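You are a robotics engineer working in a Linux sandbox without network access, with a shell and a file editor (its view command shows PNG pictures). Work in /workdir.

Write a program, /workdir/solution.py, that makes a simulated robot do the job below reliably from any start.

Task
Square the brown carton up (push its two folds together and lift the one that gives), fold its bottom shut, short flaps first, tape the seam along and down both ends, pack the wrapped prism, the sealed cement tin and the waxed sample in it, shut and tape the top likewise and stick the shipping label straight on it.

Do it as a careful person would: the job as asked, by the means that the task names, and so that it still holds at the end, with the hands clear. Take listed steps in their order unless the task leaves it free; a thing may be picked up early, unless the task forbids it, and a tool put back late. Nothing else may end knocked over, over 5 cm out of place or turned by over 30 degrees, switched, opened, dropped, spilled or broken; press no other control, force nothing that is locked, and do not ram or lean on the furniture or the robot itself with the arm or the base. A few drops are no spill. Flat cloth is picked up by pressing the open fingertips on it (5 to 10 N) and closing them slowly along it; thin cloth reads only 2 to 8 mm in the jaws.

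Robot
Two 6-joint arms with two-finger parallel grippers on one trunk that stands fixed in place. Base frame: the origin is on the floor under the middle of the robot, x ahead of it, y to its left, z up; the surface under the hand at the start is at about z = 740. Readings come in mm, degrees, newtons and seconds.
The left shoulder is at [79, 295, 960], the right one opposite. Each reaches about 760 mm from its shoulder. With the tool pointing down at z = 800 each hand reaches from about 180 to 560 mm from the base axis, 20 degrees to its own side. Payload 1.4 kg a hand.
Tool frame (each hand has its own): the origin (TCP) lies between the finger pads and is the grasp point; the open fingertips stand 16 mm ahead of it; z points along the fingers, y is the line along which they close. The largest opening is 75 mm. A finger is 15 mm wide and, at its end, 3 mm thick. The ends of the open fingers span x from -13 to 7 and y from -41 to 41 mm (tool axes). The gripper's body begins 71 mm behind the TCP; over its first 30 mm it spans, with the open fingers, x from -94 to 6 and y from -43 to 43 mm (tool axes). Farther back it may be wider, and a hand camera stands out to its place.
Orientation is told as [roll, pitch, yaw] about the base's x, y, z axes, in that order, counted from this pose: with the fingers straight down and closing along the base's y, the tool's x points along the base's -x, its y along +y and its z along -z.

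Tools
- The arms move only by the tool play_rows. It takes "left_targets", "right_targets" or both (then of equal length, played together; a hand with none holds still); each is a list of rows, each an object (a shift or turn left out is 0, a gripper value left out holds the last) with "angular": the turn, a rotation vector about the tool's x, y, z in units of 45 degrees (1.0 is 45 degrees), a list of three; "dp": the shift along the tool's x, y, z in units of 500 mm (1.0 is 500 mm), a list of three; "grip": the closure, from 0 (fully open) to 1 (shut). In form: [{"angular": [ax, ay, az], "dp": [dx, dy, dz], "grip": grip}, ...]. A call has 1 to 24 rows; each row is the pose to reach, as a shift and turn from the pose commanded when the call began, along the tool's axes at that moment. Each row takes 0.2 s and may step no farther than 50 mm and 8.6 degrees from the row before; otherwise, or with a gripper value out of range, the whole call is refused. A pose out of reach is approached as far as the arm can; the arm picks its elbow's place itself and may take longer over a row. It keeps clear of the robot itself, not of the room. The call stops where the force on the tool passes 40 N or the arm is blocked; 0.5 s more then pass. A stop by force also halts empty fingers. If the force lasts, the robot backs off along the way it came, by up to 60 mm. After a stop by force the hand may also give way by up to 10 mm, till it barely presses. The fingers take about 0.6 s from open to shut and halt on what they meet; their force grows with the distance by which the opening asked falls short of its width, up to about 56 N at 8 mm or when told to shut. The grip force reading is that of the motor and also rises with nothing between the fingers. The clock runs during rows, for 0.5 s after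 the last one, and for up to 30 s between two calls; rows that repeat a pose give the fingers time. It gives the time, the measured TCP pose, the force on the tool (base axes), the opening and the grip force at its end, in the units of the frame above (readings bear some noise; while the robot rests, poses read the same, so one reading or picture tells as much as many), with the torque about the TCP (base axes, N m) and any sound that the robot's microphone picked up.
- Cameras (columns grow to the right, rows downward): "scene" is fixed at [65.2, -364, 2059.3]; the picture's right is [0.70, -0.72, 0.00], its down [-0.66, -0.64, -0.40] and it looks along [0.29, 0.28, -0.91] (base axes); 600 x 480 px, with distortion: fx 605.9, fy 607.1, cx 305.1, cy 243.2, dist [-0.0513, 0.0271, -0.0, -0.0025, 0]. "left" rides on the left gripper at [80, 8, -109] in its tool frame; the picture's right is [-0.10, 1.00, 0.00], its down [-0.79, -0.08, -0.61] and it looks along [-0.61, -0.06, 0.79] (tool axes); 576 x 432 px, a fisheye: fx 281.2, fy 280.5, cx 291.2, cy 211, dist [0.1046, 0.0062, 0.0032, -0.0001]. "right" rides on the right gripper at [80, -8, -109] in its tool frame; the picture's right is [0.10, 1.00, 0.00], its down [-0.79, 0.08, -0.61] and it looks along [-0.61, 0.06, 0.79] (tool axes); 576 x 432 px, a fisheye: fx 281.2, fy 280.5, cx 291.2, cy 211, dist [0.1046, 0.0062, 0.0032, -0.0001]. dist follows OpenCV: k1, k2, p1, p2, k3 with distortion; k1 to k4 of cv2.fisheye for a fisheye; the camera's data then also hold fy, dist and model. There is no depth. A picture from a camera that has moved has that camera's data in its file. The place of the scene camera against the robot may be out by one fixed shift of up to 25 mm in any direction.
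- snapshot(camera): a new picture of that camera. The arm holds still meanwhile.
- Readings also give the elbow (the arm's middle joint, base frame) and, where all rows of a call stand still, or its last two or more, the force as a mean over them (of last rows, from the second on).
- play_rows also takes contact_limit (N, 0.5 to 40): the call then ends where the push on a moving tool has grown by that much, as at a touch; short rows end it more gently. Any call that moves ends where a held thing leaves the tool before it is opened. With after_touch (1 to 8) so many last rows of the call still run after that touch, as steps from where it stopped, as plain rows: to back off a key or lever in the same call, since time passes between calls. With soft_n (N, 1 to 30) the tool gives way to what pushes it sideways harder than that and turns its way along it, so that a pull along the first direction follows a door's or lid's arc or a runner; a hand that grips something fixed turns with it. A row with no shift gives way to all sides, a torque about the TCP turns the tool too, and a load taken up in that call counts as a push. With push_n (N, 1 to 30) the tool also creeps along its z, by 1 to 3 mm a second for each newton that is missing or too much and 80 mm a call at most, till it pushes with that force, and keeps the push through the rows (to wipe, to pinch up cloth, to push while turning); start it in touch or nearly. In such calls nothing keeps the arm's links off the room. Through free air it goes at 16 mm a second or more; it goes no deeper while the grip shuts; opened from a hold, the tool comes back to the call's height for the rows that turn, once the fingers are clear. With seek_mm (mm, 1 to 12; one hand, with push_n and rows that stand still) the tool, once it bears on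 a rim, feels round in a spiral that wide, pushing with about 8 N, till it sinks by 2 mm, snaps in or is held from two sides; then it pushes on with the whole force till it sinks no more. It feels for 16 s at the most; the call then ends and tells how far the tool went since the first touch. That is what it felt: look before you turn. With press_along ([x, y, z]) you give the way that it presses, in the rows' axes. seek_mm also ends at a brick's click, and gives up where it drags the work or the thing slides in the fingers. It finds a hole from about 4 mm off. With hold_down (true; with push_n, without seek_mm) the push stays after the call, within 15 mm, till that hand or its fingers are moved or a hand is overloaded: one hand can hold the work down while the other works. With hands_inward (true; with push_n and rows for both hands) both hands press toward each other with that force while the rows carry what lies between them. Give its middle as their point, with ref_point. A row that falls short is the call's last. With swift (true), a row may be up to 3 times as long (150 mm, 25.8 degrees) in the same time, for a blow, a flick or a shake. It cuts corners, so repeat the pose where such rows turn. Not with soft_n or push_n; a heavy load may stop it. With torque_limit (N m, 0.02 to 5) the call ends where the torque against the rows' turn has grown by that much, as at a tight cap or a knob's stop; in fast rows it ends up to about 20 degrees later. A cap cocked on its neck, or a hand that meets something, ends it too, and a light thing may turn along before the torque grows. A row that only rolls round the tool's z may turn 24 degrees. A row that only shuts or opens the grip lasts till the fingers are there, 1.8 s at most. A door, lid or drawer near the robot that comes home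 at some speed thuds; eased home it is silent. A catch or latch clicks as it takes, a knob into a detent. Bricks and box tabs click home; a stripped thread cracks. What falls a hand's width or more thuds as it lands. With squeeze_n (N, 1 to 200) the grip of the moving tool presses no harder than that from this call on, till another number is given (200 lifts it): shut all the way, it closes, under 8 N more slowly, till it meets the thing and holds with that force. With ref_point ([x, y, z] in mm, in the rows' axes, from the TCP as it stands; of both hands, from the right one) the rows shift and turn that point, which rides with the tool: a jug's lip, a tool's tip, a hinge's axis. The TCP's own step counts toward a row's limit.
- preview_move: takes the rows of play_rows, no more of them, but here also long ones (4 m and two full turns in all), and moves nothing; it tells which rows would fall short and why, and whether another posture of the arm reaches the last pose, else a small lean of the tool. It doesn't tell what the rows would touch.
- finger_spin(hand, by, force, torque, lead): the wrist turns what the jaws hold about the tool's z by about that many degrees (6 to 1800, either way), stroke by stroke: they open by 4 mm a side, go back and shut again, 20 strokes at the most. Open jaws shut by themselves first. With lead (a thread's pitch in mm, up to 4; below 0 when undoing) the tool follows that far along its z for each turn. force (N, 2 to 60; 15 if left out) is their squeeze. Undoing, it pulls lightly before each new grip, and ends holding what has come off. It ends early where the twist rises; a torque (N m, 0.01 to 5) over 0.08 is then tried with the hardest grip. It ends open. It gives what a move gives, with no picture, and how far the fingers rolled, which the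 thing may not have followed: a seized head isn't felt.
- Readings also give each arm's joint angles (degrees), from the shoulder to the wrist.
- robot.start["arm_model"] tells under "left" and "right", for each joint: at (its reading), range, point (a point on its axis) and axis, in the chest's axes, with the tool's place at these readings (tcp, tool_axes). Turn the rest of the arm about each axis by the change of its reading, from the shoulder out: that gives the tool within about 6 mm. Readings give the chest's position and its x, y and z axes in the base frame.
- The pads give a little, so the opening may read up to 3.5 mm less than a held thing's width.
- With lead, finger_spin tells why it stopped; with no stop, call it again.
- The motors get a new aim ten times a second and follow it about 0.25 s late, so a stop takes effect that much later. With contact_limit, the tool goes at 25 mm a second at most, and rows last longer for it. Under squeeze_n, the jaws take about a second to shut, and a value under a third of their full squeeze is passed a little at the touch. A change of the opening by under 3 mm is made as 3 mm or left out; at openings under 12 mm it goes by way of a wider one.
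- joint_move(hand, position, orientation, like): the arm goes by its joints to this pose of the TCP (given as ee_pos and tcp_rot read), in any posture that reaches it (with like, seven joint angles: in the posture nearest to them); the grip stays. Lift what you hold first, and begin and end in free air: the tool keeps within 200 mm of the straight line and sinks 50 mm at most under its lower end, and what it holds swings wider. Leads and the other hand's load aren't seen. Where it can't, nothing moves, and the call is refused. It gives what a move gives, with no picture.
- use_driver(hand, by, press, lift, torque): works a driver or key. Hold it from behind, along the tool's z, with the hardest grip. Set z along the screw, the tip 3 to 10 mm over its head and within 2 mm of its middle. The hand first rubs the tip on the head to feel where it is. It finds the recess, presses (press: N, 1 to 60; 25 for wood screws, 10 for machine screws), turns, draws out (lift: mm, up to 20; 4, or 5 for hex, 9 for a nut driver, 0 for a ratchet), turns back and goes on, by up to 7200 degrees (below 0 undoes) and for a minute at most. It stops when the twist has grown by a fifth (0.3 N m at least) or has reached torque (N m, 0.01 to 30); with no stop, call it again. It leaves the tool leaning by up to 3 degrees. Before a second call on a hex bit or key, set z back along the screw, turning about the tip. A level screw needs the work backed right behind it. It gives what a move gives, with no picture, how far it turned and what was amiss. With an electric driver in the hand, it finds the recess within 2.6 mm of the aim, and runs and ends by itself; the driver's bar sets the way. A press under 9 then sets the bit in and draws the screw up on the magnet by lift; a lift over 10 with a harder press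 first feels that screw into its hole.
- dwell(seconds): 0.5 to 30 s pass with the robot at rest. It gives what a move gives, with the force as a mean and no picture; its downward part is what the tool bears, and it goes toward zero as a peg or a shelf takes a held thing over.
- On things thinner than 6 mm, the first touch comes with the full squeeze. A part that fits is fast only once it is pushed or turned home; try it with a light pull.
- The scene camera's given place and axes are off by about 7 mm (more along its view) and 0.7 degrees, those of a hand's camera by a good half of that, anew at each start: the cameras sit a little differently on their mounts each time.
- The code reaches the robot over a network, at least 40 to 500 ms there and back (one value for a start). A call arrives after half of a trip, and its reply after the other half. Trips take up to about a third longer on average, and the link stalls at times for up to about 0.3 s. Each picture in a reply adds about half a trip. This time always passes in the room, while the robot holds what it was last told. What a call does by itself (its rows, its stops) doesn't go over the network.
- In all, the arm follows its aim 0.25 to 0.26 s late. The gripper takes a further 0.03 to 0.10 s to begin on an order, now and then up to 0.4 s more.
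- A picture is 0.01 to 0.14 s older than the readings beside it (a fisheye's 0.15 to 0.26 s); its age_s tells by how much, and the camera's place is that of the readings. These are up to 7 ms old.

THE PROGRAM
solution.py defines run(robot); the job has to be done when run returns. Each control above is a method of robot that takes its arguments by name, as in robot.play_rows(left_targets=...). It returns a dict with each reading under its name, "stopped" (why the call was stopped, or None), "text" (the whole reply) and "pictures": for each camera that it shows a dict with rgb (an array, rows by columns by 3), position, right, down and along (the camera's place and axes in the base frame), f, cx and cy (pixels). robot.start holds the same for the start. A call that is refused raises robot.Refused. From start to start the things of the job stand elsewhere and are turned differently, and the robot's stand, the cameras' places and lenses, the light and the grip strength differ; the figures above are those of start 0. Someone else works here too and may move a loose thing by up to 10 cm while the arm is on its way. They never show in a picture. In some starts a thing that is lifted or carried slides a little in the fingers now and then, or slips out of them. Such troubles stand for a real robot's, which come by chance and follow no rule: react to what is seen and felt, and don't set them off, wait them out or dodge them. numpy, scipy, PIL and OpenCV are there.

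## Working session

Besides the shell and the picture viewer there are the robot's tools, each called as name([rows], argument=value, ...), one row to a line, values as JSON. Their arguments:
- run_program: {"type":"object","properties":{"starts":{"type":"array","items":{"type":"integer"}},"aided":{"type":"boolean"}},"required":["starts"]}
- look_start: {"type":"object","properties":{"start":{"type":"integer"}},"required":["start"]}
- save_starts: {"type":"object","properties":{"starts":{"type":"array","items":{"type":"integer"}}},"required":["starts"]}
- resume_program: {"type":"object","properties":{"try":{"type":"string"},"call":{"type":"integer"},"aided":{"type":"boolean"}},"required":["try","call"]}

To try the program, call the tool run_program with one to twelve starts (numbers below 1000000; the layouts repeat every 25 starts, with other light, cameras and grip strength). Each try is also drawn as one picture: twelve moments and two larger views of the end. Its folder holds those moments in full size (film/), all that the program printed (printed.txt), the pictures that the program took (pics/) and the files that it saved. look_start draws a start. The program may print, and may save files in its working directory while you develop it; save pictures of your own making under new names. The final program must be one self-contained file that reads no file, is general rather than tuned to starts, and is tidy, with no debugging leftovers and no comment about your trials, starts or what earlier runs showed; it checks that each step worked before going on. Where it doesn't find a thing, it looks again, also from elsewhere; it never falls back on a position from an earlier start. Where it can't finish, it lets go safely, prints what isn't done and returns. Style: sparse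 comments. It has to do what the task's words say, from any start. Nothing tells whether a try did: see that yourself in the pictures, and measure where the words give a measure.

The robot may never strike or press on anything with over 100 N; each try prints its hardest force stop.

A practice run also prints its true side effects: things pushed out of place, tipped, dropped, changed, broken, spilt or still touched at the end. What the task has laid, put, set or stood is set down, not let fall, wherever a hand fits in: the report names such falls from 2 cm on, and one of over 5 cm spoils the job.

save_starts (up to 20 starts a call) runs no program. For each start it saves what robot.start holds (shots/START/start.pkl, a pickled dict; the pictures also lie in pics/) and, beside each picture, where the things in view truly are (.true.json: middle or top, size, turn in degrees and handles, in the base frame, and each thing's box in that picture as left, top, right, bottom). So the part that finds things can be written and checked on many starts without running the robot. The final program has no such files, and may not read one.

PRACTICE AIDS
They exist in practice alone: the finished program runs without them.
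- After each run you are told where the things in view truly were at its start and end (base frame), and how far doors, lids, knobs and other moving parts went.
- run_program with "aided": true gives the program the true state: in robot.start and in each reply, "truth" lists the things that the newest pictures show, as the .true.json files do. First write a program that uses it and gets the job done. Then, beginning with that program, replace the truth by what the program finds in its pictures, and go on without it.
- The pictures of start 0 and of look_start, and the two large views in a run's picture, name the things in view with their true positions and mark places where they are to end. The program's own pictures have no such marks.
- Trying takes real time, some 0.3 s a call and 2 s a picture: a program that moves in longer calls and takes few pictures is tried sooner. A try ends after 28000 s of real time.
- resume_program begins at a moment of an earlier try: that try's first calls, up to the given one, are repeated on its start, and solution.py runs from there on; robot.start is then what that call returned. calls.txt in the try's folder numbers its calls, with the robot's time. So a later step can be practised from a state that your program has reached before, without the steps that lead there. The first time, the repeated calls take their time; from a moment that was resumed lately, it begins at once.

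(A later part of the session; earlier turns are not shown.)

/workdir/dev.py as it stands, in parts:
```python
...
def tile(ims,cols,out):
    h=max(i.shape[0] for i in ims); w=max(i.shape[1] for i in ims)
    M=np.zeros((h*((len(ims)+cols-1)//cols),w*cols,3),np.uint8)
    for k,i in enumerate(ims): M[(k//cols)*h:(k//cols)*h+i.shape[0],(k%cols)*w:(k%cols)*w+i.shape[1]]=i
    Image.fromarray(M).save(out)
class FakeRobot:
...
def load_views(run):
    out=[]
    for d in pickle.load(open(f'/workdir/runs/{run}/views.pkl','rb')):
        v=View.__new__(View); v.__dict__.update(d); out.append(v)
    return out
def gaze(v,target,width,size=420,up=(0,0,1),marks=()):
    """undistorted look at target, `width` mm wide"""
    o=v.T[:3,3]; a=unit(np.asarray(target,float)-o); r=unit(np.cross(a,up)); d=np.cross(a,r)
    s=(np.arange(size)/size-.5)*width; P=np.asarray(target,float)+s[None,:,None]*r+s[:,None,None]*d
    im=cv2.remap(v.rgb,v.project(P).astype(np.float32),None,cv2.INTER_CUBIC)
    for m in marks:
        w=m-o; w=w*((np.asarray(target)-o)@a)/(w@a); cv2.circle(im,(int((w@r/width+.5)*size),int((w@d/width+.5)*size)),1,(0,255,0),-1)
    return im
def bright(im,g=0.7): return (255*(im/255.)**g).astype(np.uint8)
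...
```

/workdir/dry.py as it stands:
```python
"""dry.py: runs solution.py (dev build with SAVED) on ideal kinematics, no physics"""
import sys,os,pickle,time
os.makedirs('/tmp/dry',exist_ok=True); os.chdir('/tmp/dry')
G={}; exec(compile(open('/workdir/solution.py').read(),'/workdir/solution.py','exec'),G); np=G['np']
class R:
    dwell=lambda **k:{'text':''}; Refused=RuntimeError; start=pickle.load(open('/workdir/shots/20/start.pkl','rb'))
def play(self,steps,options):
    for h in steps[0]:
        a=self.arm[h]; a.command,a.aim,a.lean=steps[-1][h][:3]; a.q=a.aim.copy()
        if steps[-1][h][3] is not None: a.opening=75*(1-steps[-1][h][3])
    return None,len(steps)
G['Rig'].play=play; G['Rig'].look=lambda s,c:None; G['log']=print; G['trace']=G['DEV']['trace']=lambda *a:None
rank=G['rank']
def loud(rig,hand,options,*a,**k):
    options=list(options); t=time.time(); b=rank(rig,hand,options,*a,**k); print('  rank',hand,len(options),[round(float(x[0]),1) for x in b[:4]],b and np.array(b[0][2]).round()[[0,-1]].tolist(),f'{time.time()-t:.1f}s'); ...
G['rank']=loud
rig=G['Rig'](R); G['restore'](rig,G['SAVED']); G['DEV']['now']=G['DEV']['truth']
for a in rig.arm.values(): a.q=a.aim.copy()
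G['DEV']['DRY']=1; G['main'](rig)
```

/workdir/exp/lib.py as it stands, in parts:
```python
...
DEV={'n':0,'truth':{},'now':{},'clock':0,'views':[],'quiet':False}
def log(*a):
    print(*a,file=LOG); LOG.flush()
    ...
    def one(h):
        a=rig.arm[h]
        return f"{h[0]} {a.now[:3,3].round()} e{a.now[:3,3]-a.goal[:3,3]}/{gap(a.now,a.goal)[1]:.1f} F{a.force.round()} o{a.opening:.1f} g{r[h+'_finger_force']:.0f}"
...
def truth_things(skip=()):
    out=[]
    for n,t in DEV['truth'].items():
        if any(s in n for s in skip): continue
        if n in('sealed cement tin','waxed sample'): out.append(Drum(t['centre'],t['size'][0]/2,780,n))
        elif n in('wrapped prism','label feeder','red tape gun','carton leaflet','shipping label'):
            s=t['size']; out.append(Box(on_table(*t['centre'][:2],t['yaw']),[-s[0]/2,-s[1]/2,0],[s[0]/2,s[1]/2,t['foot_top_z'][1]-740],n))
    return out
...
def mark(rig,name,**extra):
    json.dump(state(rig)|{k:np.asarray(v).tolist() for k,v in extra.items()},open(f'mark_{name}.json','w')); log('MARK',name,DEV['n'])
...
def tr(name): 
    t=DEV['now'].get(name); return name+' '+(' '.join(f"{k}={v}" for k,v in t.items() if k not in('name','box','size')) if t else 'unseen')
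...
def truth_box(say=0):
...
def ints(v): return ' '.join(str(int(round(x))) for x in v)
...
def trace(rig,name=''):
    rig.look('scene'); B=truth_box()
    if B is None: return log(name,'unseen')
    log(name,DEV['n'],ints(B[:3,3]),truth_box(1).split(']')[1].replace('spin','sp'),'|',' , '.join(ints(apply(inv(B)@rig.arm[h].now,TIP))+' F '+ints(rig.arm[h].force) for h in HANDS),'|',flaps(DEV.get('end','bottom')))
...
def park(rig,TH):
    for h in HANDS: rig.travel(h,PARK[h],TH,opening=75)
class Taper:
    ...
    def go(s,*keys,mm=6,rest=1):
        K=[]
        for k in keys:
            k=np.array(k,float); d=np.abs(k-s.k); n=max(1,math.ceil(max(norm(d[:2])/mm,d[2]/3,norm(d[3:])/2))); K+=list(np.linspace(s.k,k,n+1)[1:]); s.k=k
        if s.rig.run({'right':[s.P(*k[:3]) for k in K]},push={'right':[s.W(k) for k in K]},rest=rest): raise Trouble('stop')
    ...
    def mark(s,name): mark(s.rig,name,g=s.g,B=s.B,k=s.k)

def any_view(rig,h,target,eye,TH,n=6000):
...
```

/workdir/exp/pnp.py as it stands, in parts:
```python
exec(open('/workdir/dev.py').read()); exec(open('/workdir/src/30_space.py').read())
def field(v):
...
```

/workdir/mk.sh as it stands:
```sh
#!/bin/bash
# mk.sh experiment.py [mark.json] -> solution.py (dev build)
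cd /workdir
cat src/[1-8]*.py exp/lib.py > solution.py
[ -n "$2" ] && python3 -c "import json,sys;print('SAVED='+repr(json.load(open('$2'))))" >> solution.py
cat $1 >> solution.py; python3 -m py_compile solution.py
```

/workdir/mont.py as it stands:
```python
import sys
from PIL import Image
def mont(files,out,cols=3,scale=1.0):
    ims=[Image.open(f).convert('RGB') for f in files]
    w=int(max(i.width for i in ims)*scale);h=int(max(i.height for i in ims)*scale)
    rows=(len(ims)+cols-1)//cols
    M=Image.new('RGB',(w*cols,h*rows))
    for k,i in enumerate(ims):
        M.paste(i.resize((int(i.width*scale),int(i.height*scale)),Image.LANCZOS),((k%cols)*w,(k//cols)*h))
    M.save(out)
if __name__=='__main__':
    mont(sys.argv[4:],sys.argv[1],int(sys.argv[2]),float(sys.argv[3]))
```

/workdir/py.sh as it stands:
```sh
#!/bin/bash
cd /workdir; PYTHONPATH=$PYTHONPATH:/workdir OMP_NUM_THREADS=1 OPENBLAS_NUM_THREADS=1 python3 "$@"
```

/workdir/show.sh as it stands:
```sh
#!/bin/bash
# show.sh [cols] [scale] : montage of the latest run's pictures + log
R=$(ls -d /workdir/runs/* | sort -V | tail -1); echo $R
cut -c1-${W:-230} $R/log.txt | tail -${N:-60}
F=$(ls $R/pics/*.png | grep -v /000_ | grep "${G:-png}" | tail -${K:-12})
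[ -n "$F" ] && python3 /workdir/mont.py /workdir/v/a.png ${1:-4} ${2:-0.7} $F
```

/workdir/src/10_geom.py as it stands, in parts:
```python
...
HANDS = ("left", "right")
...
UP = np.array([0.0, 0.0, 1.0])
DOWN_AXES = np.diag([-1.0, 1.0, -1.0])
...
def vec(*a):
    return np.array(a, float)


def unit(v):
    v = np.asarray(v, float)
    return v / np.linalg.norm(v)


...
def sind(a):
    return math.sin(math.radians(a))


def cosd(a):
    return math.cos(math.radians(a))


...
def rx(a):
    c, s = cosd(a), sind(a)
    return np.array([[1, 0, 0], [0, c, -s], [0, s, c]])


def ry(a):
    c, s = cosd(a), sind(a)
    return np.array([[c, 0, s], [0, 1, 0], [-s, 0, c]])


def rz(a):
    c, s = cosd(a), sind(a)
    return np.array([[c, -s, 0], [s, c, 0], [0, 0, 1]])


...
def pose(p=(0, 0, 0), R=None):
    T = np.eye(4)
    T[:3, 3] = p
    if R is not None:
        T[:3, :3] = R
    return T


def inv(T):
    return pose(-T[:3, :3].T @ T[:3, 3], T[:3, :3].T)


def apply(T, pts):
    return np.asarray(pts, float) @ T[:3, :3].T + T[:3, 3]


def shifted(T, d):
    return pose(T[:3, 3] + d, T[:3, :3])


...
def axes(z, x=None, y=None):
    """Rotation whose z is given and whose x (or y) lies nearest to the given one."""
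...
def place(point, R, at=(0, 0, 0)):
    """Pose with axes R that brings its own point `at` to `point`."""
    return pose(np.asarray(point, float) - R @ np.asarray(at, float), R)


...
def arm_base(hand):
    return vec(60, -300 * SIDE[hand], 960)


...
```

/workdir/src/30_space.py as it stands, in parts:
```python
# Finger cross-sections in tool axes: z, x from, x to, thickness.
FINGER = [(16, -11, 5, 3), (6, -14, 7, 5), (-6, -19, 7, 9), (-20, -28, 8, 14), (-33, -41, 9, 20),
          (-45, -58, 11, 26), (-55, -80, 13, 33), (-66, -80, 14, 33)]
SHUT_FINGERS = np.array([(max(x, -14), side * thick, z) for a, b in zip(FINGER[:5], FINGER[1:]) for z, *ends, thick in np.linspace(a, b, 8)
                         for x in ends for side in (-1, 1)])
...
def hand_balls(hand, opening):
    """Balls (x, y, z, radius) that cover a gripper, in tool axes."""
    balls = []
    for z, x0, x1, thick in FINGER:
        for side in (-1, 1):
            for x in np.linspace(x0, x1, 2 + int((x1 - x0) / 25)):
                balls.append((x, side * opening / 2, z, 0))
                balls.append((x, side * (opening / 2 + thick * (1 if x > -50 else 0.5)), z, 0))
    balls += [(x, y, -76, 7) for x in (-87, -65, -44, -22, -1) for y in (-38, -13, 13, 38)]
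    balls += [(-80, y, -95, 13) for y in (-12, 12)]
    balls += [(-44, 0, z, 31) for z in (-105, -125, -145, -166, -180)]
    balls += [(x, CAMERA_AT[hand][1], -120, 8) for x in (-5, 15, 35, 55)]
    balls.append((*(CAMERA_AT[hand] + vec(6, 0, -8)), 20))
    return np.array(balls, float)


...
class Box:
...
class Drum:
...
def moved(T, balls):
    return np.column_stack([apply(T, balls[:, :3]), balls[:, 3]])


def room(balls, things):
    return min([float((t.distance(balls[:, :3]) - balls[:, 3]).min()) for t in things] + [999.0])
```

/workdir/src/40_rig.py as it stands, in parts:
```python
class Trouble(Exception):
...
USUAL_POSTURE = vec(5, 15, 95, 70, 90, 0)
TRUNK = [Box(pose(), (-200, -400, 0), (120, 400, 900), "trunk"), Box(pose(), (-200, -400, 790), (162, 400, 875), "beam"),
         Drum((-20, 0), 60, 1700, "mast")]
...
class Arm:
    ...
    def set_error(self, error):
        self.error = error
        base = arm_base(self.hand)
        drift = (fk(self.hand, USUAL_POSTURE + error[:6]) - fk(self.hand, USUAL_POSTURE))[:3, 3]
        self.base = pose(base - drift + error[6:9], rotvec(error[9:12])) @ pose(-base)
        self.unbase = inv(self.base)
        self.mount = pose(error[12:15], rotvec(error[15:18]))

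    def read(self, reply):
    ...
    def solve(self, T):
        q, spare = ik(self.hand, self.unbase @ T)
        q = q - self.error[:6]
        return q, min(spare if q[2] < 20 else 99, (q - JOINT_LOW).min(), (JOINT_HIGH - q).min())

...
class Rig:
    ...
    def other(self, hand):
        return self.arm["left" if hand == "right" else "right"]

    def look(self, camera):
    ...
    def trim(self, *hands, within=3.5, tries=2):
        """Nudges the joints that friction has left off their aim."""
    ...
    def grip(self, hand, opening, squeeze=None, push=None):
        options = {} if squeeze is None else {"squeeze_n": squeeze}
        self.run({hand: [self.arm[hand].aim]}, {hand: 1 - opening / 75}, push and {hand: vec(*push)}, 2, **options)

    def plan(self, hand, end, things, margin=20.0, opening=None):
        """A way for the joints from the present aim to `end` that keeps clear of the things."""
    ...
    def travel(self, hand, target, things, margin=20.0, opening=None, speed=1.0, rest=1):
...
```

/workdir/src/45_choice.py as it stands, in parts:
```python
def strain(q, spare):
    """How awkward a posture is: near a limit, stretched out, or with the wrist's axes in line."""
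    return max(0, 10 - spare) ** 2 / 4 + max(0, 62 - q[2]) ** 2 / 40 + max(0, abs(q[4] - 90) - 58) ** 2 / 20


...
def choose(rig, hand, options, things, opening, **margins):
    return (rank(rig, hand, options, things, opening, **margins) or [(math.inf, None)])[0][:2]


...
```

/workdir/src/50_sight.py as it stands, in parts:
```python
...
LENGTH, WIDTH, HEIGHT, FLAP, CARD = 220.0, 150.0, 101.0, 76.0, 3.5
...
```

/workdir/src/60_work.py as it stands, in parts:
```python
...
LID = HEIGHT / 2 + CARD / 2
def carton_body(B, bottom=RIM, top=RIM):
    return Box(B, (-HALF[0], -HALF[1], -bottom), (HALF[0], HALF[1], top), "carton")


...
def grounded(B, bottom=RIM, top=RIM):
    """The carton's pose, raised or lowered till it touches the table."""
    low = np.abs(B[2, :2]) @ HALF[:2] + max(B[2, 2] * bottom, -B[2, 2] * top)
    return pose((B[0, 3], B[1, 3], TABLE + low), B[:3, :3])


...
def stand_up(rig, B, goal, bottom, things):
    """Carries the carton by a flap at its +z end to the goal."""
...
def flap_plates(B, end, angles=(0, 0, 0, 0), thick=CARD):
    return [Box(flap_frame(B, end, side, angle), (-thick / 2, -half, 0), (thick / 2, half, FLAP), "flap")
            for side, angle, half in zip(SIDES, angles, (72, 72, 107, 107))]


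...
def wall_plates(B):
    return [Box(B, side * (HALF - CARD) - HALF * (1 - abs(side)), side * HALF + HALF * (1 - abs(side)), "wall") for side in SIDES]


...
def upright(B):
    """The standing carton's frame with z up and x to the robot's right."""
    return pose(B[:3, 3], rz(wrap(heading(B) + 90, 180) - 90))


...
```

View /workdir/v/b.png

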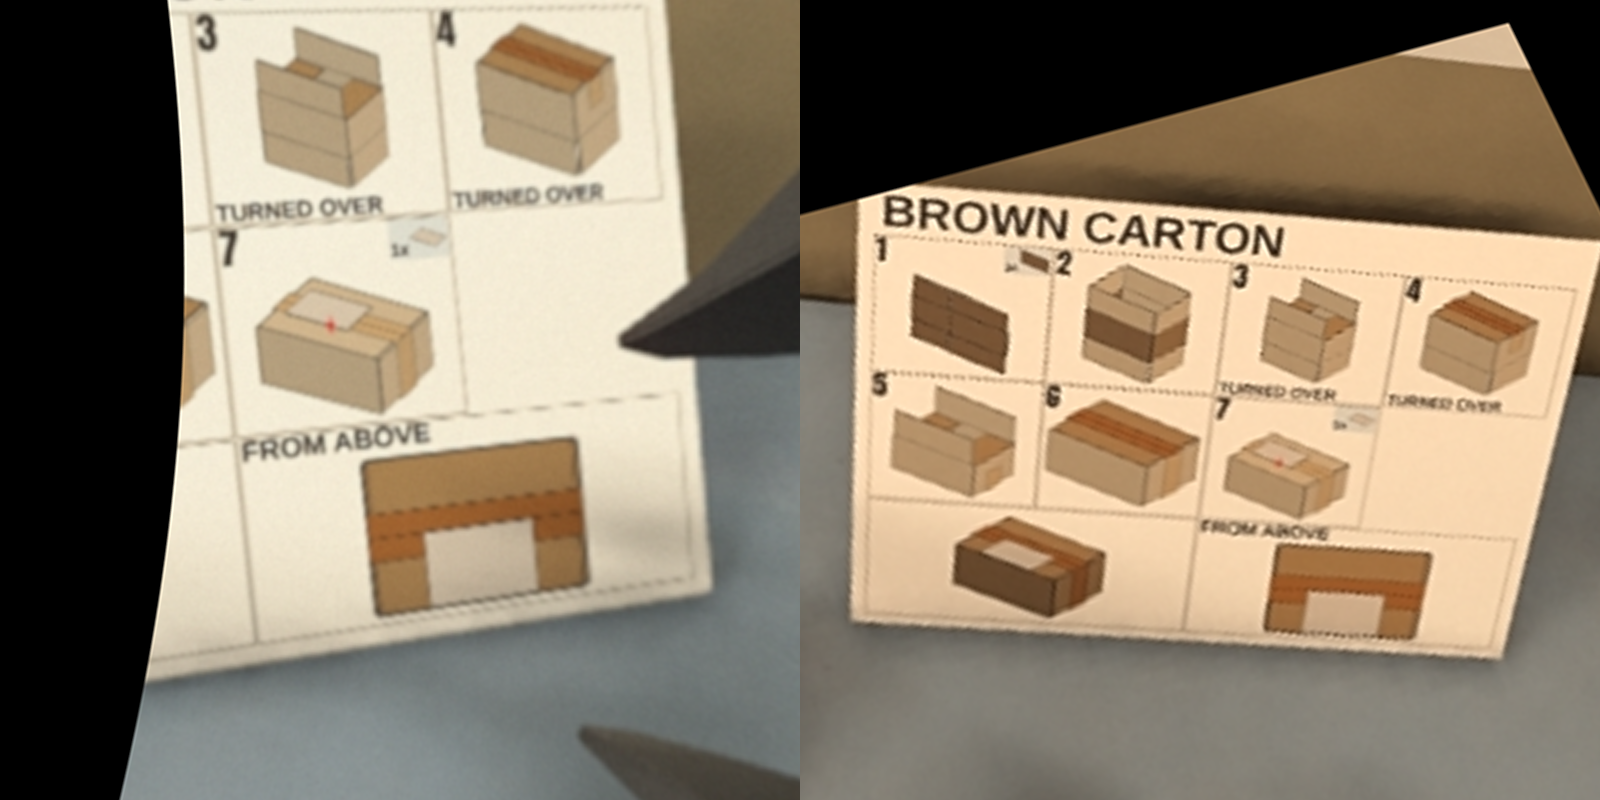

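```bash
cd /workdir; cat > src/72_pack.py <<'E'


class Item:
    """A thing to be packed: the prism, or a round one. Its pose is that of its middle."""

    def __init__(self, name, length, width, weight):
        self.name, self.length, self.width, self.weight = name, length, width, weight
        self.round = length == width
        self.T = None
        self.packed = None

    def body(self, T=None):
        T = self.T if T is None else T
        if self.round:
            return Drum(T[:2, 3], self.width / 2, T[2, 3] + 20, self.name)
        return Box(T, (-self.length / 2, -20, -20), (self.length / 2, 20, 20), self.name)

    def balls(self):
        reach = (self.length - self.width) / 2
        return np.array([(x, 0, 0, self.width / 2) for x in np.linspace(-reach, reach, 1 + int(reach / 10))])

    def grasp(self, tilt, along=0.0):
        return place((along, 0, 11), ry(-tilt) @ axes(-UP, x=(1, 0, 0)), (-3, 0, 5))


FLOOR = -LID + 2 * CARD + 0.5


def picks(rig, hand, item, grasp, things, T=None):
    """The best way round for taking the item, or for setting it down at T."""
    T = item.T if T is None else T
    poses = [T @ pose(R=rz(turn)) @ grasp for turn in range(0, 360, 15 if item.round else 180)]
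    return choose(rig, hand, [(abs(rig.arm[hand].solve(P)[0][5]) / 60, [shifted(P, UP * 60), P], P) for P in poses], things, item.width + 20, least=4)


def stowings(rig, hand, item, tilt, B, packed, things):
    """The best pose in the carton for an item held at this tilt: the prism along one long wall, the others along the other."""
    plates = wall_plates(B) + flap_plates(B, 1)
    inside = [other.body(B @ other.packed) for other in packed]
    sides = [-np.sign(packed[0].packed[1, 3])] if packed else (1, -1)
    middle = np.interp(tilt, (-35, -20, 0, 15, 25), (-60, -38, -6, 18, 45))

    def options():
        for side, end, shift in itertools.product(sides, (1, -1), (-6, 0, 6)):
            for y, lean in (((14, 0), (18, 6), (22, 12)) if item.round else ((40, 20), (37, 15))):
                lift = item.width / 2 * sind(lean) + 20 * cosd(lean)
                T = B @ pose((end * (middle + shift), side * y, FLOOR + lift), rx(side * lean) @ rz(90 - 90 * end))
                if room(moved(T, item.balls()), plates + inside) > 6:
                    rest = pose((end * (middle + shift), side * (y + lean / 3), FLOOR + 20))
                    yield 0, [shifted(T @ item.grasp(tilt), UP * z) for z in (0, 40, 100, 200)], (T @ item.grasp(tilt), rest)
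    return choose(rig, hand, options(), things + plates + inside, item.width + 6, clear=10, least=-1)


def take(rig, hand, item, grasp, P, things):
    arm = rig.arm[hand]
    rig.travel(hand, shifted(P, UP * 60), things + [item.body()], opening=item.width + 20)
    rig.go(hand, P, mm=12)
    rig.grip(hand, 0)
    log(item.name, "opening", arm.opening)  # dev
    arm.load, arm.weight = moved(inv(grasp), item.balls() + (0, 0, 0, 6)), (item.weight, inv(grasp)[:3, 3])
    rig.go(hand, shifted(P, UP * 60), mm=12)


def pack(rig, B, item, items, things):
    packed = [other for other in items if other.packed is not None]
    things = things + [other.body() for other in items if other.packed is None and other is not item]
    around = things + [carton_body(B, LID)]
    plans = []
    for hand, tilt in itertools.product(HANDS, (-35, 20, 25) if item.round else (0, 8, 15)):
        (a, P), (b, stow) = picks(rig, hand, item, item.grasp(tilt), around), stowings(rig, hand, item, tilt, B, packed, things)
        plans.append((a + b, hand, tilt, P, stow))
        log(item.name, hand, tilt, round(a, 1), round(b, 1), stow and stow[1][:2, 3])  # dev
    cost, hand, tilt, P, stow = min(plans, key=lambda plan: plan[0])
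    if cost == math.inf:
        raise Trouble(f"no way to pack the {item.name}")
    arm = rig.arm[hand]
    take(rig, hand, item, item.grasp(tilt), P, around)
    rig.travel(hand, shifted(stow[0], UP * 200), around, speed=0.7)
    rig.trim(hand)
    log("above", arm.force, (arm.now - arm.goal)[:3, 3]); rig.look(hand); log(tr(item.name), (arm.now @ inv(item.grasp(tilt)))[:3, 3])  # dev
    rig.go(hand, shifted(stow[0], UP * 70), mm=15)
    log("in", arm.force, (arm.now - arm.goal)[:3, 3])  # dev
    rig.go(hand, stow[0], mm=7, rest=2)
    log("down", arm.force, (arm.now - arm.goal)[:3, 3]); trace(rig); rig.look(hand); log(tr(item.name))  # dev
    arm.load = arm.weight = None
    rig.grip(hand, item.width + 9)
    rig.go(hand, stow[0] @ pose((0, 0, -25)), shifted(stow[0] @ pose((0, 0, -25)), UP * 175), mm=12)
    item.packed = stow[1]
    rig.look(hand); trace(rig); log(tr(item.name), (B @ item.packed)[:3, 3], arm.force)  # dev
E
cat >> exp/lib.py <<'E'
def truth_items():
    I=[Item('wrapped prism',160,40,4.0),Item('sealed cement tin',54,54,1.0),Item('waxed sample',50,50,1.0)]
    for i in I: t=DEV['truth'][i.name]; i.T=pose(t['centre'],rz(t['yaw']))
    return I
FIX=('prism','tin','sample')
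E
cat > exp/e34.py <<'E'
def main(rig):
    DEV['quiet']=True; DEV['end']='top'; rig.look('scene'); I=truth_items()
    for i in I:
        rig.look('scene'); pack(rig,upright(truth_box()) if 0 else truth_box(),i,I,truth_things(FIX))
    park(rig,truth_things(FIX)+[carton_body(truth_box(),LID)]); trace(rig); mark(rig,'packed')
E
./mk.sh exp/e34.py runs/090_start20/mark_up.json && ./py.sh dry.py 2>&1 | grep -v "rank right\|^above\|^in\|^down\|centre" | cut -c1-170 | tail -40
```

```text
wrapped prism left 15 0.9 11.7 [12.  46.7]
wrapped prism right 0 inf inf None
wrapped prism right 8 inf inf None
wrapped prism right 15 inf inf None
wrapped prism opening 0.0
  rank left 24 [0.1] [[14.0, 17.0, 124.0, -1.0, 88.0, -3.0], [14.0, 27.0, 128.0, -15.0, 88.0, -3.0]] 0.0s
  rank left 18 [47.4] [[41.0, 51.0, 77.0, 35.0, 54.0, -59.0], [40.0, 49.0, 34.0, 80.0, 54.0, -60.0]] 0.0s
sealed cement tin left -35 0.1 47.4 [ 54. -20.]
  rank left 24 [1.5] [[1.0, 37.0, 94.0, 45.0, 72.0, 87.0], [1.0, 44.0, 98.0, 34.0, 72.0, 87.0]] 0.0s
  rank left 18 [] [] 0.0s
sealed cement tin left 20 1.5 inf None
  rank left 24 [2.6] [[-1.0, 38.0, 94.0, 45.0, 67.0, 85.0], [-1.0, 46.0, 97.0, 35.0, 67.0, 85.0]] 0.0s
  rank left 18 [] [] 0.0s
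sealed cement tin left 25 2.6 inf None
sealed cement tin right -35 inf 31.2 [-60. -20.]
sealed cement tin right 20 inf inf None
sealed cement tin right 25 inf inf None
sealed cement tin opening 0.0
  rank left 24 [0.1] [[2.0, 24.0, 114.0, 1.0, 93.0, 4.0], [2.0, 33.0, 118.0, -11.0, 93.0, 4.0]] 0.0s
  rank left 9 [] [] 0.0s
waxed sample left -35 0.1 inf None
  rank left 24 [1.2] [[-10.0, 56.0, 60.0, 67.0, 74.0, 66.0], [-10.0, 61.0, 65.0, 58.0, 74.0, 66.0]] 0.0s
  rank left 9 [] [] 0.0s
waxed sample left 20 1.2 inf None
  rank left 24 [1.3] [[-12.0, 50.0, 73.0, 57.0, 67.0, 78.0], [-12.0, 56.0, 77.0, 48.0, 67.0, 78.0]] 0.0s
  rank left 9 [] [] 0.0s
waxed sample left 25 1.3 inf None
waxed sample right -35 inf 21.9 [-60. -20.]
waxed sample right 20 inf inf None
waxed sample right 25 inf inf None
Traceback (most recent call last):
  File "/workdir/dry.py", line 19, in <module>
    G['DEV']['DRY']=1; G['main'](rig)
                       ~~~~~~~~~^^^^^
  File "/workdir/solution.py", line 1710, in main
    rig.look('scene'); pack(rig,upright(truth_box()) if 0 else truth_box(),i,I,truth_things(FIX))
                       ~~~~^^^^^^^^^^^^^^^^^^^^^^^^^^^^^^^^^^^^^^^^^^^^^^^^^^^^^^^^^^^^^^^^^^^^^^
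  File "/workdir/solution.py", line 1502, in pack
    raise Trouble(f"no way to pack the {item.name}")
Trouble: no way to pack the waxed sample
```

```bash
cd /workdir && cat > exp/e35.py <<'E'
def main(rig):
    DEV['quiet']=True; rig.look('scene'); TH=truth_things()+[carton_body(truth_box(),LID)]
    for k,(yaw,op) in enumerate(((0,60),(-90,60),(-45,0))):
        T=pose((330,90,1010),rz(yaw)@DOWN_AXES); rig.travel('left',T,TH,opening=op)
        if k==0:
            t=vec(330,90,1090); q=any_view(rig,'right',t,t+vec(0,-260,0),TH,4000); rig.travel('right',q,TH)
        rig.look('right')
E
./mk.sh exp/e35.py runs/090_start20/mark_up.json
```

```text
(no output)
```

resume_program(try="090_start20", call=217, aided=true)

```text
start 20: the program ran to its end; ended at 481 s after 8 calls; force stops 0; side effects: none; picture: runs/091_start20/film.png
truly, at the start (base frame, mm): brown carton middle [463.0, -23.0, 742.0], turned -74.0 degrees; wrapped prism middle [385.0, 274.0, 760.0], turned -79.0 degrees; brown carton inside top [420.0, -35.0, 818.0], turned -74.0 degrees; sealed cement tin middle [476.0, 202.0, 760.0], turned -155.0 degrees; waxed sample middle [526.0, 292.0, 760.0], turned -165.0 degrees; shipping label middle [624.0, 200.0, 815.0], turned -95.0 degrees; brown carton left bottom flap middle [371.0, -13.0, 748.0], turned to 0.0 degrees (shut 90.0, open 0.0); brown carton front bottom flap middle [377.0, -48.0, 742.0], turned to 0.0 degrees (shut 90.0, open 0.0); brown carton left wall middle [453.0, 11.0, 748.0], turned to 2.0 degrees (shut 90.0, open 0.0); brown carton back bottom flap middle [419.0, -191.0, 751.0], turned to 0.0 degrees (shut 90.0, open 0.0); brown carton back wall middle [505.0, -167.0, 751.0], turned to 178.0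 degrees (shut 90.0, open 0.0); brown carton left top flap middle [534.0, 35.0, 748.0], turned to 0.0 degrees (shut 90.0, open 0.0); brown carton front top flap middle [548.0, 2.0, 742.0], turned to 0.0 degrees (shut 90.0, open 0.0); label feeder middle [650.0, 198.0, 777.0], turned -95.0 degrees; brown carton back top flap middle [590.0, -142.0, 751.0], turned to 0.0 degrees (shut 90.0, open 0.0)
truly, at the end (base frame, mm): brown carton middle [508.0, -41.0, 792.0], turned -108.0 degrees; wrapped prism middle [385.0, 274.0, 760.0], turned -79.0 degrees; brown carton inside top [435.0, -18.0, 748.0], turned -108.0 degrees; sealed cement tin middle [476.0, 202.0, 760.0], turned -155.0 degrees; waxed sample middle [526.0, 292.0, 760.0], turned -165.0 degrees; shipping label middle [624.0, 200.0, 815.0], turned -95.0 degrees; brown carton back top flap middle [361.0, 3.0, 881.0], turned to -0.5 degrees (shut 90.0, open 0.0); brown carton left top flap middle [468.0, 87.0, 877.0], turned to 1.2 degrees (shut 90.0, open 0.0); brown carton back wall middle [361.0, 3.0, 792.0], turned to 91.0 degrees (shut 90.0, open 0.0); brown carton front top flap middle [508.0, -41.0, 881.0], turned to 1.1 degrees (shut 90.0, open 0.0); brown carton left wall middle [469.0, 87.0, 792.0], turned to 89.0 degrees (shut 90.0, open 0.0); brown carton right top flap middle [401.0, -125.0, 877.0], turned to 1.3 degrees (shut 90.0, open 0.0); brown carton back bottom flap middle [398.0, -9.0, 742.0], turned to 90.3 degrees (shut 90.0, open 0.0); brown carton left bottom flap middle [458.0, 51.0, 746.0], turned to 90.0 degrees (shut 90.0, open 0.0); brown carton right wall middle [401.0, -126.0, 792.0], turned to 89.0 degrees (shut 90.0, open 0.0); brown carton front bottom flap middle [472.0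, -30.0, 742.0], turned to 90.2 degrees (shut 90.0, open 0.0)
truly, parts that move: brown carton left bottom flap turns from 90 (shut) to 0 (open) degrees: 0 at the start, 0 to 90 on the way, 90 at the end; brown carton front bottom flap turns from 90 (shut) to 0 (open) degrees: 0 at the start, 0 to 90.3 on the way, 90.2 at the end; brown carton left wall turns from 90 (shut) to 0 (open) degrees: 2 at the start, 2 to 89 on the way, 89 at the end; brown carton back bottom flap turns from 90 (shut) to 0 (open) degrees: 0 at the start, 0 to 90.3 on the way, 90.3 at the end; brown carton back wall turns from 90 (shut) to 0 (open) degrees: 178 at the start, 91 to 178 on the way, 91 at the end; brown carton left top flap turns from 90 (shut) to 0 (open) degrees: 0 at the start, 0 to 1.2 on the way, 1.2 at the end; brown carton front top flap turns from 90 (shut) to 0 (open) degrees: 0 at the start, 0 to 1.1 on the way, 1.1 at the end; brown carton back top flap turns from 90 (shut) to 0 (open) degrees: 0 at the start, -2 to 0.2 on the way, -0.5 at the end
```

```bash
cd /workdir && G=xx ./show.sh; cat > exp/k5.py <<'E'
from dev import *
S=json.load(open('runs/090_start20/mark_up.json')); rig=Rig(FakeRobot(20))
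for h,a in rig.arm.items(): a.set_error(np.array(S[h]['error']))
ims=[]
for v in [v for v in load_views('091_start20') if v.camera=='right']:
    B=rig.arm['left'].balls(v.joints['left'],v.openings['left']); t=vec(330,90,1090); W=290; n=640
    im=bright(gaze(v,t,W,n),.6); o=v.T[:3,3]; a=unit(t-o); r=unit(np.cross(a,UP)); d=np.cross(a,r)
    for b in B:
        w=b[:3]-o; k=((t-o)@a)/(w@a); w=w*k; cv2.circle(im,(int((w@r/W+.5)*n),int((w@d/W+.5)*n)),max(1,int(b[3]*k/W*n)),(0,255,0),1)
    ims.append(im); print(o)
tile(ims,3,'v/a.png')
E
./py.sh exp/k5.py
```

```text
/workdir/runs/091_start20
view 11 [ 22.3 -33.9 132.3  13.8  22.2 -62.3]
[ 323.2 -180.  1089.2]
[ 323.3 -179.8 1089.4]
[ 323.3 -179.7 1089.4]
```

View /workdir/v/a.png

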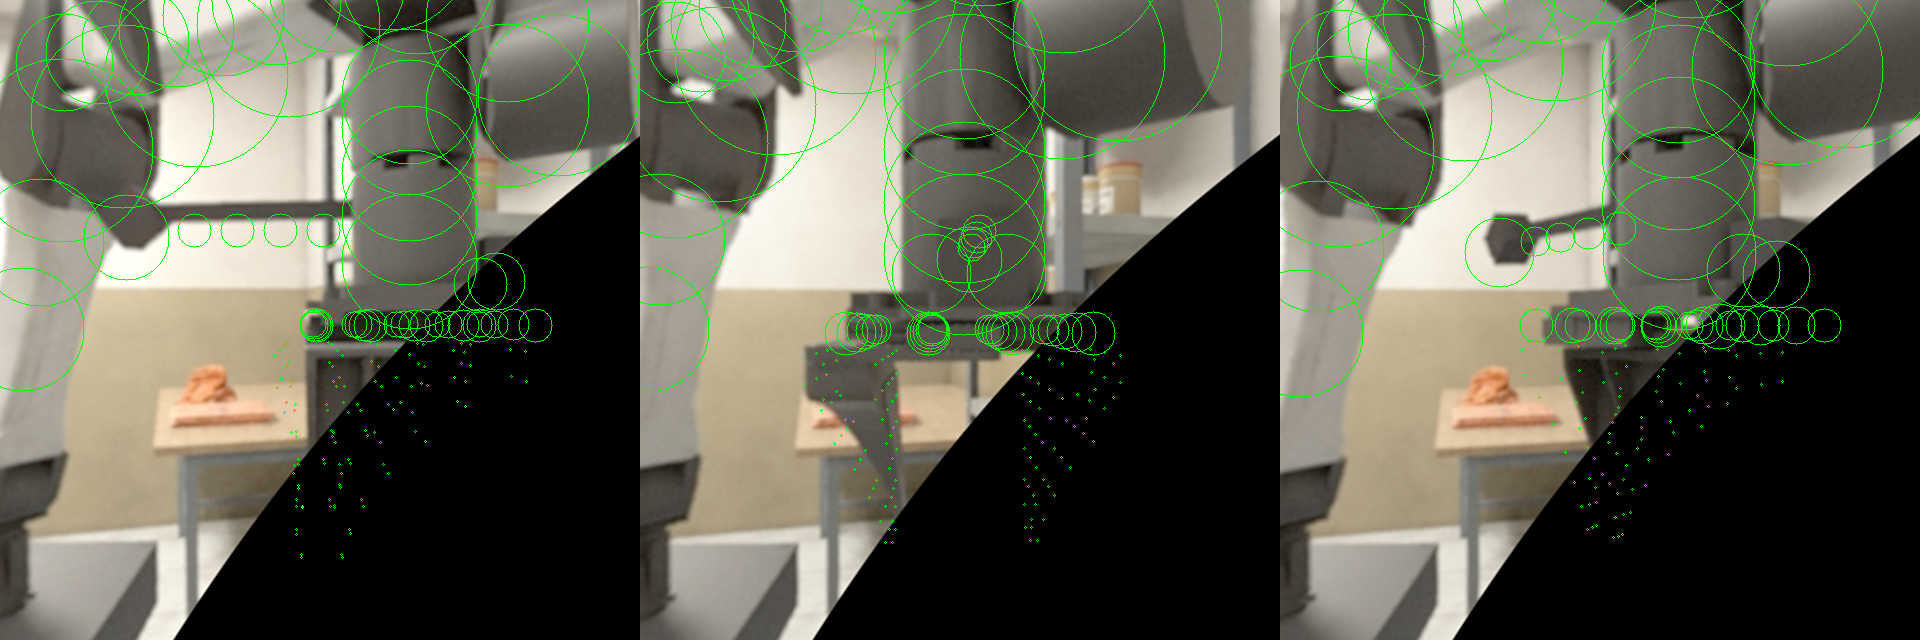

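```bash
cd /workdir && python3 - <<'E'
p='src/30_space.py'; s=open(p).read()
a=s.index('FINGER = '); b=s.index('SHUT_FINGERS')
s=s[:a]+'''FINGER = [(16, -11, 5, 3), (6, -14, 7, 5), (-6, -19, 7, 7), (-20, -28, 7, 12), (-35, -43, 7, 19),
          (-45, -58, 8, 31), (-55, -80, 8, 32), (-66, -80, 8, 32)]
'''+s[b:]
s=s.replace("CAMERA_AT[hand][1], -120, 8)","CAMERA_AT[hand][1], -127, 7)").replace("vec(6, 0, -8)), 20)","vec(5, 0, -13)), 16)").replace("(-44, 0, z, 31)","(-44, 0, z, 30)")
open(p,'w').write(s)
p='src/40_rig.py'; s=open(p).read()
s=s.replace("(120, 400, 900)","(124, 400, 900)").replace("(162, 400, 875)","(167, 400, 878)")
open(p,'w').write(s)
p='src/45_choice.py'; s=open(p).read()
s+='''

def search(rng, cost, start, spread, tries):
    """A random descent on cost(x), which gives (cost, value)."""
    x, best = np.array(start, float), cost(np.array(start, float))
    for k in range(tries):
        y = x + rng.normal(0, spread) * (1 - 0.8 * k / tries) * (rng.random(len(x)) < 0.7)
        found = cost(y)
        if found[0] < best[0]:
            x, best = y, found
    return best
'''
open(p,'w').write(s)
E
cat > exp/k6.py <<'E'
from dev import *
rig=Rig(FakeRobot(20)); arm=rig.arm['left']
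prism=Item('p',160,40,4); tin=Item('t',54,54,1)
def stow(B,item,tilt,side,end,inside,ikc=True):
    plates=wall_plates(B)+flap_plates(B,1); g=item.grasp(tilt); tool=hand_balls('left',item.width+5)
    def cost(v):
        x,y,lean,yaw=v
        T=B@pose((end*x,side*y,FLOOR+item.width/2*abs(sind(lean))+20*cosd(lean)),rz(yaw)@rx(side*lean)@rz(90-90*end)); P=T@g
        tight=min(min(room(moved(shifted(P,UP*z),tool),plates+inside) for z in(0,)),room(moved(T,item.balls()),plates+inside)-3)
        c=max(0,12-tight)**2/4+(lean/8)**2
        if ikc: c+=max(strain(*arm.solve(shifted(P,UP*z))) for z in(0,190))
        return c,(v,tight)
    return search(rig.rng,cost,(np.interp(tilt,(-35,-20,0,15,25),(-60,-38,-6,18,45)),16 if item.round else 36,8,0),(8,4,4,6),80)
B=grounded(pose((435,-19,0),rz(-108)),LID)
for side in(1,-1):
  ins=[prism.body(B@pose((0,-side*46,FLOOR+20)))]
  for t in(-45,-35,-20,-10,0,10,20,30):
    c,(v,ti)=stow(B,tin,t,side,1,ins,False); print(side,t,round(c,1),v,round(ti,1))
for d in(420,470,510,550):
  for rel in(0,30,60,90,120,150):
    B=grounded(pose(arm_base('left')+rz(-40)@vec(d,0,0),rz(-40-rel)),LID); o=''
    for end in(1,-1):
      for t in(-40,-20,0,12,25):
        c=min(stow(B,tin,t,side,end,[prism.body(B@pose((0,-side*46,FLOOR+20)))])[0] for side in(-1,)); o+=f'{min(c,99):3.0f}'
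      o+=' |'
    print(d,rel,o)
E
time ./py.sh exp/k6.py
```

```text
1 -45 11.4 [-47.   31.3  12.6 -22.7] 6.0
1 -35 15.6 [-60.1  16.5   4.8  -3.4] 4.2
1 -20 17.6 [-37.   16.    5.6   0.4] 3.7
1 -10 17.3 [-18.4  16.    4.9  -0.8] 3.8
1 0 15.8 [-7.2 16.7  5.9 -0. ] 4.2
1 10 17.0 [20.3 16.2  5.1  0.8] 3.9
1 20 16.6 [46.1 16.7  5.8  1.4] 4.0
1 30 32.0 [61.3 16.3  9.5 -4.6] 0.9
-1 -45 14.0 [-62.   28.5  12.7  11.5] 5.2
-1 -35 15.3 [-63.1  16.8   5.    3.7] 4.3
-1 -20 10.0 [-44.6  21.3  12.9  -0.3] 6.6
-1 -10 8.6 [-20.7  21.4  12.1   2.8] 7.0
-1 0 11.8 [-6.6 19.3  9.7  0.3] 5.6
-1 10 9.4 [18.7 22.9 12.9 -7.8] 6.8
-1 20 16.6 [28.2 17.7  6.4 -3.1] 4.0
-1 30 26.6 [ 47.7  15.3  -1.5 -11.4] 1.7
420 0  99 99 99 99 99 | 20  9 29 99 99 |
420 30  99 99 44 44 23 | 15 11 37 99 99 |
420 60  55 33 32 16 21 | 22 21 21 70 43 |
420 90  15 16 33 15 19 | 35 29 15 18 16 |
420 120  21 19 26 30 38 | 47 36 30 18 21 |
420 150  20 11 40 92 99 | 99 99 46 30 26 |
470 0  99 99 99 99 99 | 25 38 99 99 99 |
470 30  99 88 70 30 26 | 20 24 99 99 99 |
470 60  73 54 28 23 22 | 22 24 42 45 66 |
470 90  15 28 20 69 44 | 27 39 21 17 18 |
470 120  23 21 77 81 99 | 65 40 27 24 23 |
470 150  19 28 99 99 99 | 99 99 63 25 23 |
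510 0  99 99 99 99 99 | 22 55 99 99 99 |
510 30  99 99 99 46 28 | 26 82 99 99 99 |
510 60  75 89 35 26 30 | 21 45 99 99 99 |
510 90  32 63 55 42 29 | 42 90 35 32 84 |
510 120  21 36 99 99 99 | 87 99 36 35 40 |
510 150  16 99 99 96 99 | 99 99 99 32 34 |
550 0  99 99 99 99 99 | 55 60 79 99 99 |
550 30  99 98 81 99 51 | 31 87 99 99 99 |
550 60  99 99 60 44 43 | 46 84 99 80 99 |
550 90  86 92 99 99 99 | 71 94 99 99 99 |
550 120  37 99 99 99 99 | 89 99 75 49 52 |
550 150  47 47 99 54 99 | 99 99 99 84 43 |
real	0m7.843s
user	0m7.788s
sys	0m0.044s
```

```bash
cd /workdir && python3 - <<'E'
p='src/72_pack.py'; s=open(p).read()
a=s.index('def stowings'); b=s.index('def take')
s=s[:a]+'''def stowing(rig, hand, item, tilt, B, side, end, inside):
    """The best pose for an item by one long wall of the carton, held at this tilt with the camera toward one end."""
    arm, grasp, tool = rig.arm[hand], item.grasp(tilt), hand_balls(hand, item.width + 5)
    near = wall_plates(B) + flap_plates(B, 1) + inside

    def cost(v):
        x, y, lean, yaw = v
        T = B @ pose((end * x, side * y, FLOOR + item.width / 2 * abs(sind(lean)) + 20 * cosd(lean)),
                     rz(yaw) @ rx(side * lean) @ rz(90 - 90 * end))
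        tight = min(room(moved(T @ grasp, tool), near), room(moved(T, item.balls()), near) - 3)
        awkward = max(strain(*arm.solve(shifted(T @ grasp, UP * z))) for z in (0, 190))
        rest = pose((end * x, side * (y + lean / 3), FLOOR + 20), rz(yaw))
        return max(0, 12 - tight) ** 2 / 4 + (lean / 8) ** 2 + awkward, (T @ grasp, rest)

    x = np.interp(tilt, (-35, -20, 0, 15, 25), (-60, -38, -6, 18, 45))
    if item.round:
        return search(rig.rng, cost, (x, 18, 8, 0), (8, 4, 4, 6), 70)
    return search(rig.rng, cost, (x, 41, 20, 0), (6, 0, 0, 2), 15)


'''+s[b:]
s=s.replace('''    for hand, tilt in itertools.product(HANDS, (-35, 20, 25) if item.round else (0, 8, 15)):
        (a, P), (b, stow) = picks(rig, hand, item, item.grasp(tilt), around), stowings(rig, hand, item, tilt, B, packed, things)
        plans.append((a + b, hand, tilt, P, stow))
        log(item.name, hand, tilt, round(a, 1), round(b, 1), stow and stow[1][:2, 3])  # dev
''','''    inside = [other.body(B @ other.packed) for other in packed]
    for hand, tilt in itertools.product(HANDS, (-40, 20) if item.round else (0, 8, 15)):
        a, P = picks(rig, hand, item, item.grasp(tilt), around)
        for side, end in itertools.product([-np.sign(packed[0].packed[1, 3])] if packed else (1, -1), (1, -1) * (P is not None)):
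            b, stow = stowing(rig, hand, item, tilt, B, side, end, inside)
            plans.append((a + b, hand, tilt, P, stow))
    log(item.name, [(round(p[0]), p[1], p[2], ints(p[4][1][:2, 3])) for p in sorted(plans, key=lambda plan: plan[0])[:4]])  # dev
''')
s=s.replace('''    rig.travel(hand, shifted(stow[0], UP * 200), around, speed=0.7)''','''    entry = shifted(stow[0], -B[:3, 1] * apply(inv(B) @ stow[0], (0, 0, -45))[1] * 0.8)
    rig.travel(hand, shifted(entry, UP * 195), around, speed=0.7)''').replace("shifted(stow[0], UP * 70), mm=15","shifted(entry, UP * 75), shifted(stow[0], UP * 50), mm=15")
open(p,'w').write(s)
E
cat > exp/e34.py <<'E'
def main(rig):
    DEV['quiet']=True; DEV['end']='top'; rig.look('scene'); B=truth_box(); TH=truth_things(); I=truth_items()
    park(rig,TH+[carton_body(B,LID)]); goal=grounded(pose((420,15,0),rz(-113)),LID)
    stand_up(rig,B,goal,LID,TH); rig.look('scene'); box=lambda: goal if 'DRY' in DEV else truth_box()
    park(rig,TH+[carton_body(goal,LID)]); mark(rig,'up')
    for i in I:
        rig.look('scene'); pack(rig,box(),i,I,truth_things(FIX))
    park(rig,truth_things(FIX)+[carton_body(box(),LID)]); trace(rig); mark(rig,'packed')
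E
./mk.sh exp/e34.py runs/089_start20/mark_over.json && ./py.sh dry.py 2>&1 | grep -v "rank \|^above\|^in\|^down\|centre" | cut -c1-170 | tail -40
```

```text
stand left (3, 50, -30, 1)
MARK up 196
wrapped prism [(20, 'left', 15, '-19 48'), (20, 'left', 8, '-14 48'), (21, 'left', 0, '8 48'), (21, 'left', 0, '-3 48')]
wrapped prism opening 0.0
sealed cement tin [(16, 'left', -40, '73 -11'), (19, 'left', 20, '35 -24'), (24, 'left', 20, '-18 -8'), (74, 'left', -40, '-47 -21')]
sealed cement tin opening 0.0
waxed sample [(27, 'left', 20, '16 -14'), (27, 'left', -40, '-69 -11'), (69, 'left', 20, '-29 -12'), (228, 'left', -40, '100 -41')]
waxed sample opening 0.0
MARK packed 196
```

resume_program(try="089_start20", call=196, aided=true)

```text
start 20: the program ran to its end; ended at 565 s after 67 calls; force stops 0; side effects: none; picture: runs/092_start20/film.png
truly, at the start (base frame, mm): brown carton middle [463.0, -23.0, 742.0], turned -74.0 degrees; wrapped prism middle [385.0, 274.0, 760.0], turned -79.0 degrees; brown carton inside top [420.0, -35.0, 818.0], turned -74.0 degrees; sealed cement tin middle [476.0, 202.0, 760.0], turned -155.0 degrees; waxed sample middle [526.0, 292.0, 760.0], turned -165.0 degrees; shipping label middle [624.0, 200.0, 815.0], turned -95.0 degrees; brown carton left bottom flap middle [371.0, -13.0, 748.0], turned to 0.0 degrees (shut 90.0, open 0.0); brown carton front bottom flap middle [377.0, -48.0, 742.0], turned to 0.0 degrees (shut 90.0, open 0.0); brown carton left wall middle [453.0, 11.0, 748.0], turned to 2.0 degrees (shut 90.0, open 0.0); brown carton back bottom flap middle [419.0, -191.0, 751.0], turned to 0.0 degrees (shut 90.0, open 0.0); brown carton back wall middle [505.0, -167.0, 751.0],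 turned to 178.0 degrees (shut 90.0, open 0.0); brown carton left top flap middle [534.0, 35.0, 748.0], turned to 0.0 degrees (shut 90.0, open 0.0); brown carton front top flap middle [548.0, 2.0, 742.0], turned to 0.0 degrees (shut 90.0, open 0.0); label feeder middle [650.0, 198.0, 777.0], turned -95.0 degrees; brown carton back top flap middle [590.0, -142.0, 751.0], turned to 0.0 degrees (shut 90.0, open 0.0)
truly, at the end (base frame, mm): brown carton middle [486.0, -15.0, 792.0], turned -112.0 degrees; wrapped prism middle [467.0, 10.0, 767.0], turned 70.0 degrees; brown carton inside top [415.0, 14.0, 748.0], turned -112.0 degrees; sealed cement tin middle [377.0, -57.0, 767.0], turned 122.0 degrees; waxed sample middle [406.0, 1.0, 765.0], turned -173.0 degrees; shipping label middle [624.0, 200.0, 815.0], turned -95.0 degrees; red tape gun middle [447.0, -557.0, 769.0], turned 46.0 degrees; brown carton right top flap middle [372.0, -91.0, 877.0], turned to -1.3 degrees (shut 90.0, open 0.0); brown carton left top flap middle [457.0, 118.0, 877.0], turned to -0.8 degrees (shut 90.0, open 0.0); brown carton back top flap middle [343.0, 42.0, 881.0], turned to -0.5 degrees (shut 90.0, open 0.0); brown carton left wall middle [457.0, 117.0, 792.0], turned to 89.0 degrees (shut 90.0, open 0.0); brown carton right wall middle [372.0, -90.0, 792.0], turned to 89.0 degrees (shut 90.0, open 0.0); brown carton back wall middle [343.0, 41.0, 792.0], turned to 91.0 degrees (shut 90.0, open 0.0)
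truly, parts that move: brown carton left bottom flap turns from 90 (shut) to 0 (open) degrees: 0 at the start, 0 to 90 on the way, 89.9 at the end; brown carton front bottom flap turns from 90 (shut) to 0 (open) degrees: 0 at the start, 0 to 90.3 on the way, 90.2 at the end; brown carton left wall turns from 90 (shut) to 0 (open) degrees: 2 at the start, 2 to 89 on the way, 89 at the end; brown carton back bottom flap turns from 90 (shut) to 0 (open) degrees: 0 at the start, 0 to 90.3 on the way, 90.1 at the end; brown carton back wall turns from 90 (shut) to 0 (open) degrees: 178 at the start, 91 to 178 on the way, 91 at the end; brown carton left top flap turns from 90 (shut) to 0 (open) degrees: 0 at the start, -0.8 to 1.2 on the way, -0.8 at the end; brown carton front top flap turns from 90 (shut) to 0 (open) degrees: 0 at the start, -2.8 to 1.1 on the way, -1.5 at the end; brown carton back top flap turns from 90 (shut) to 0 (open) degrees: 0 at the start, -1.5 to 0 on the way, -0.5 at the end
```

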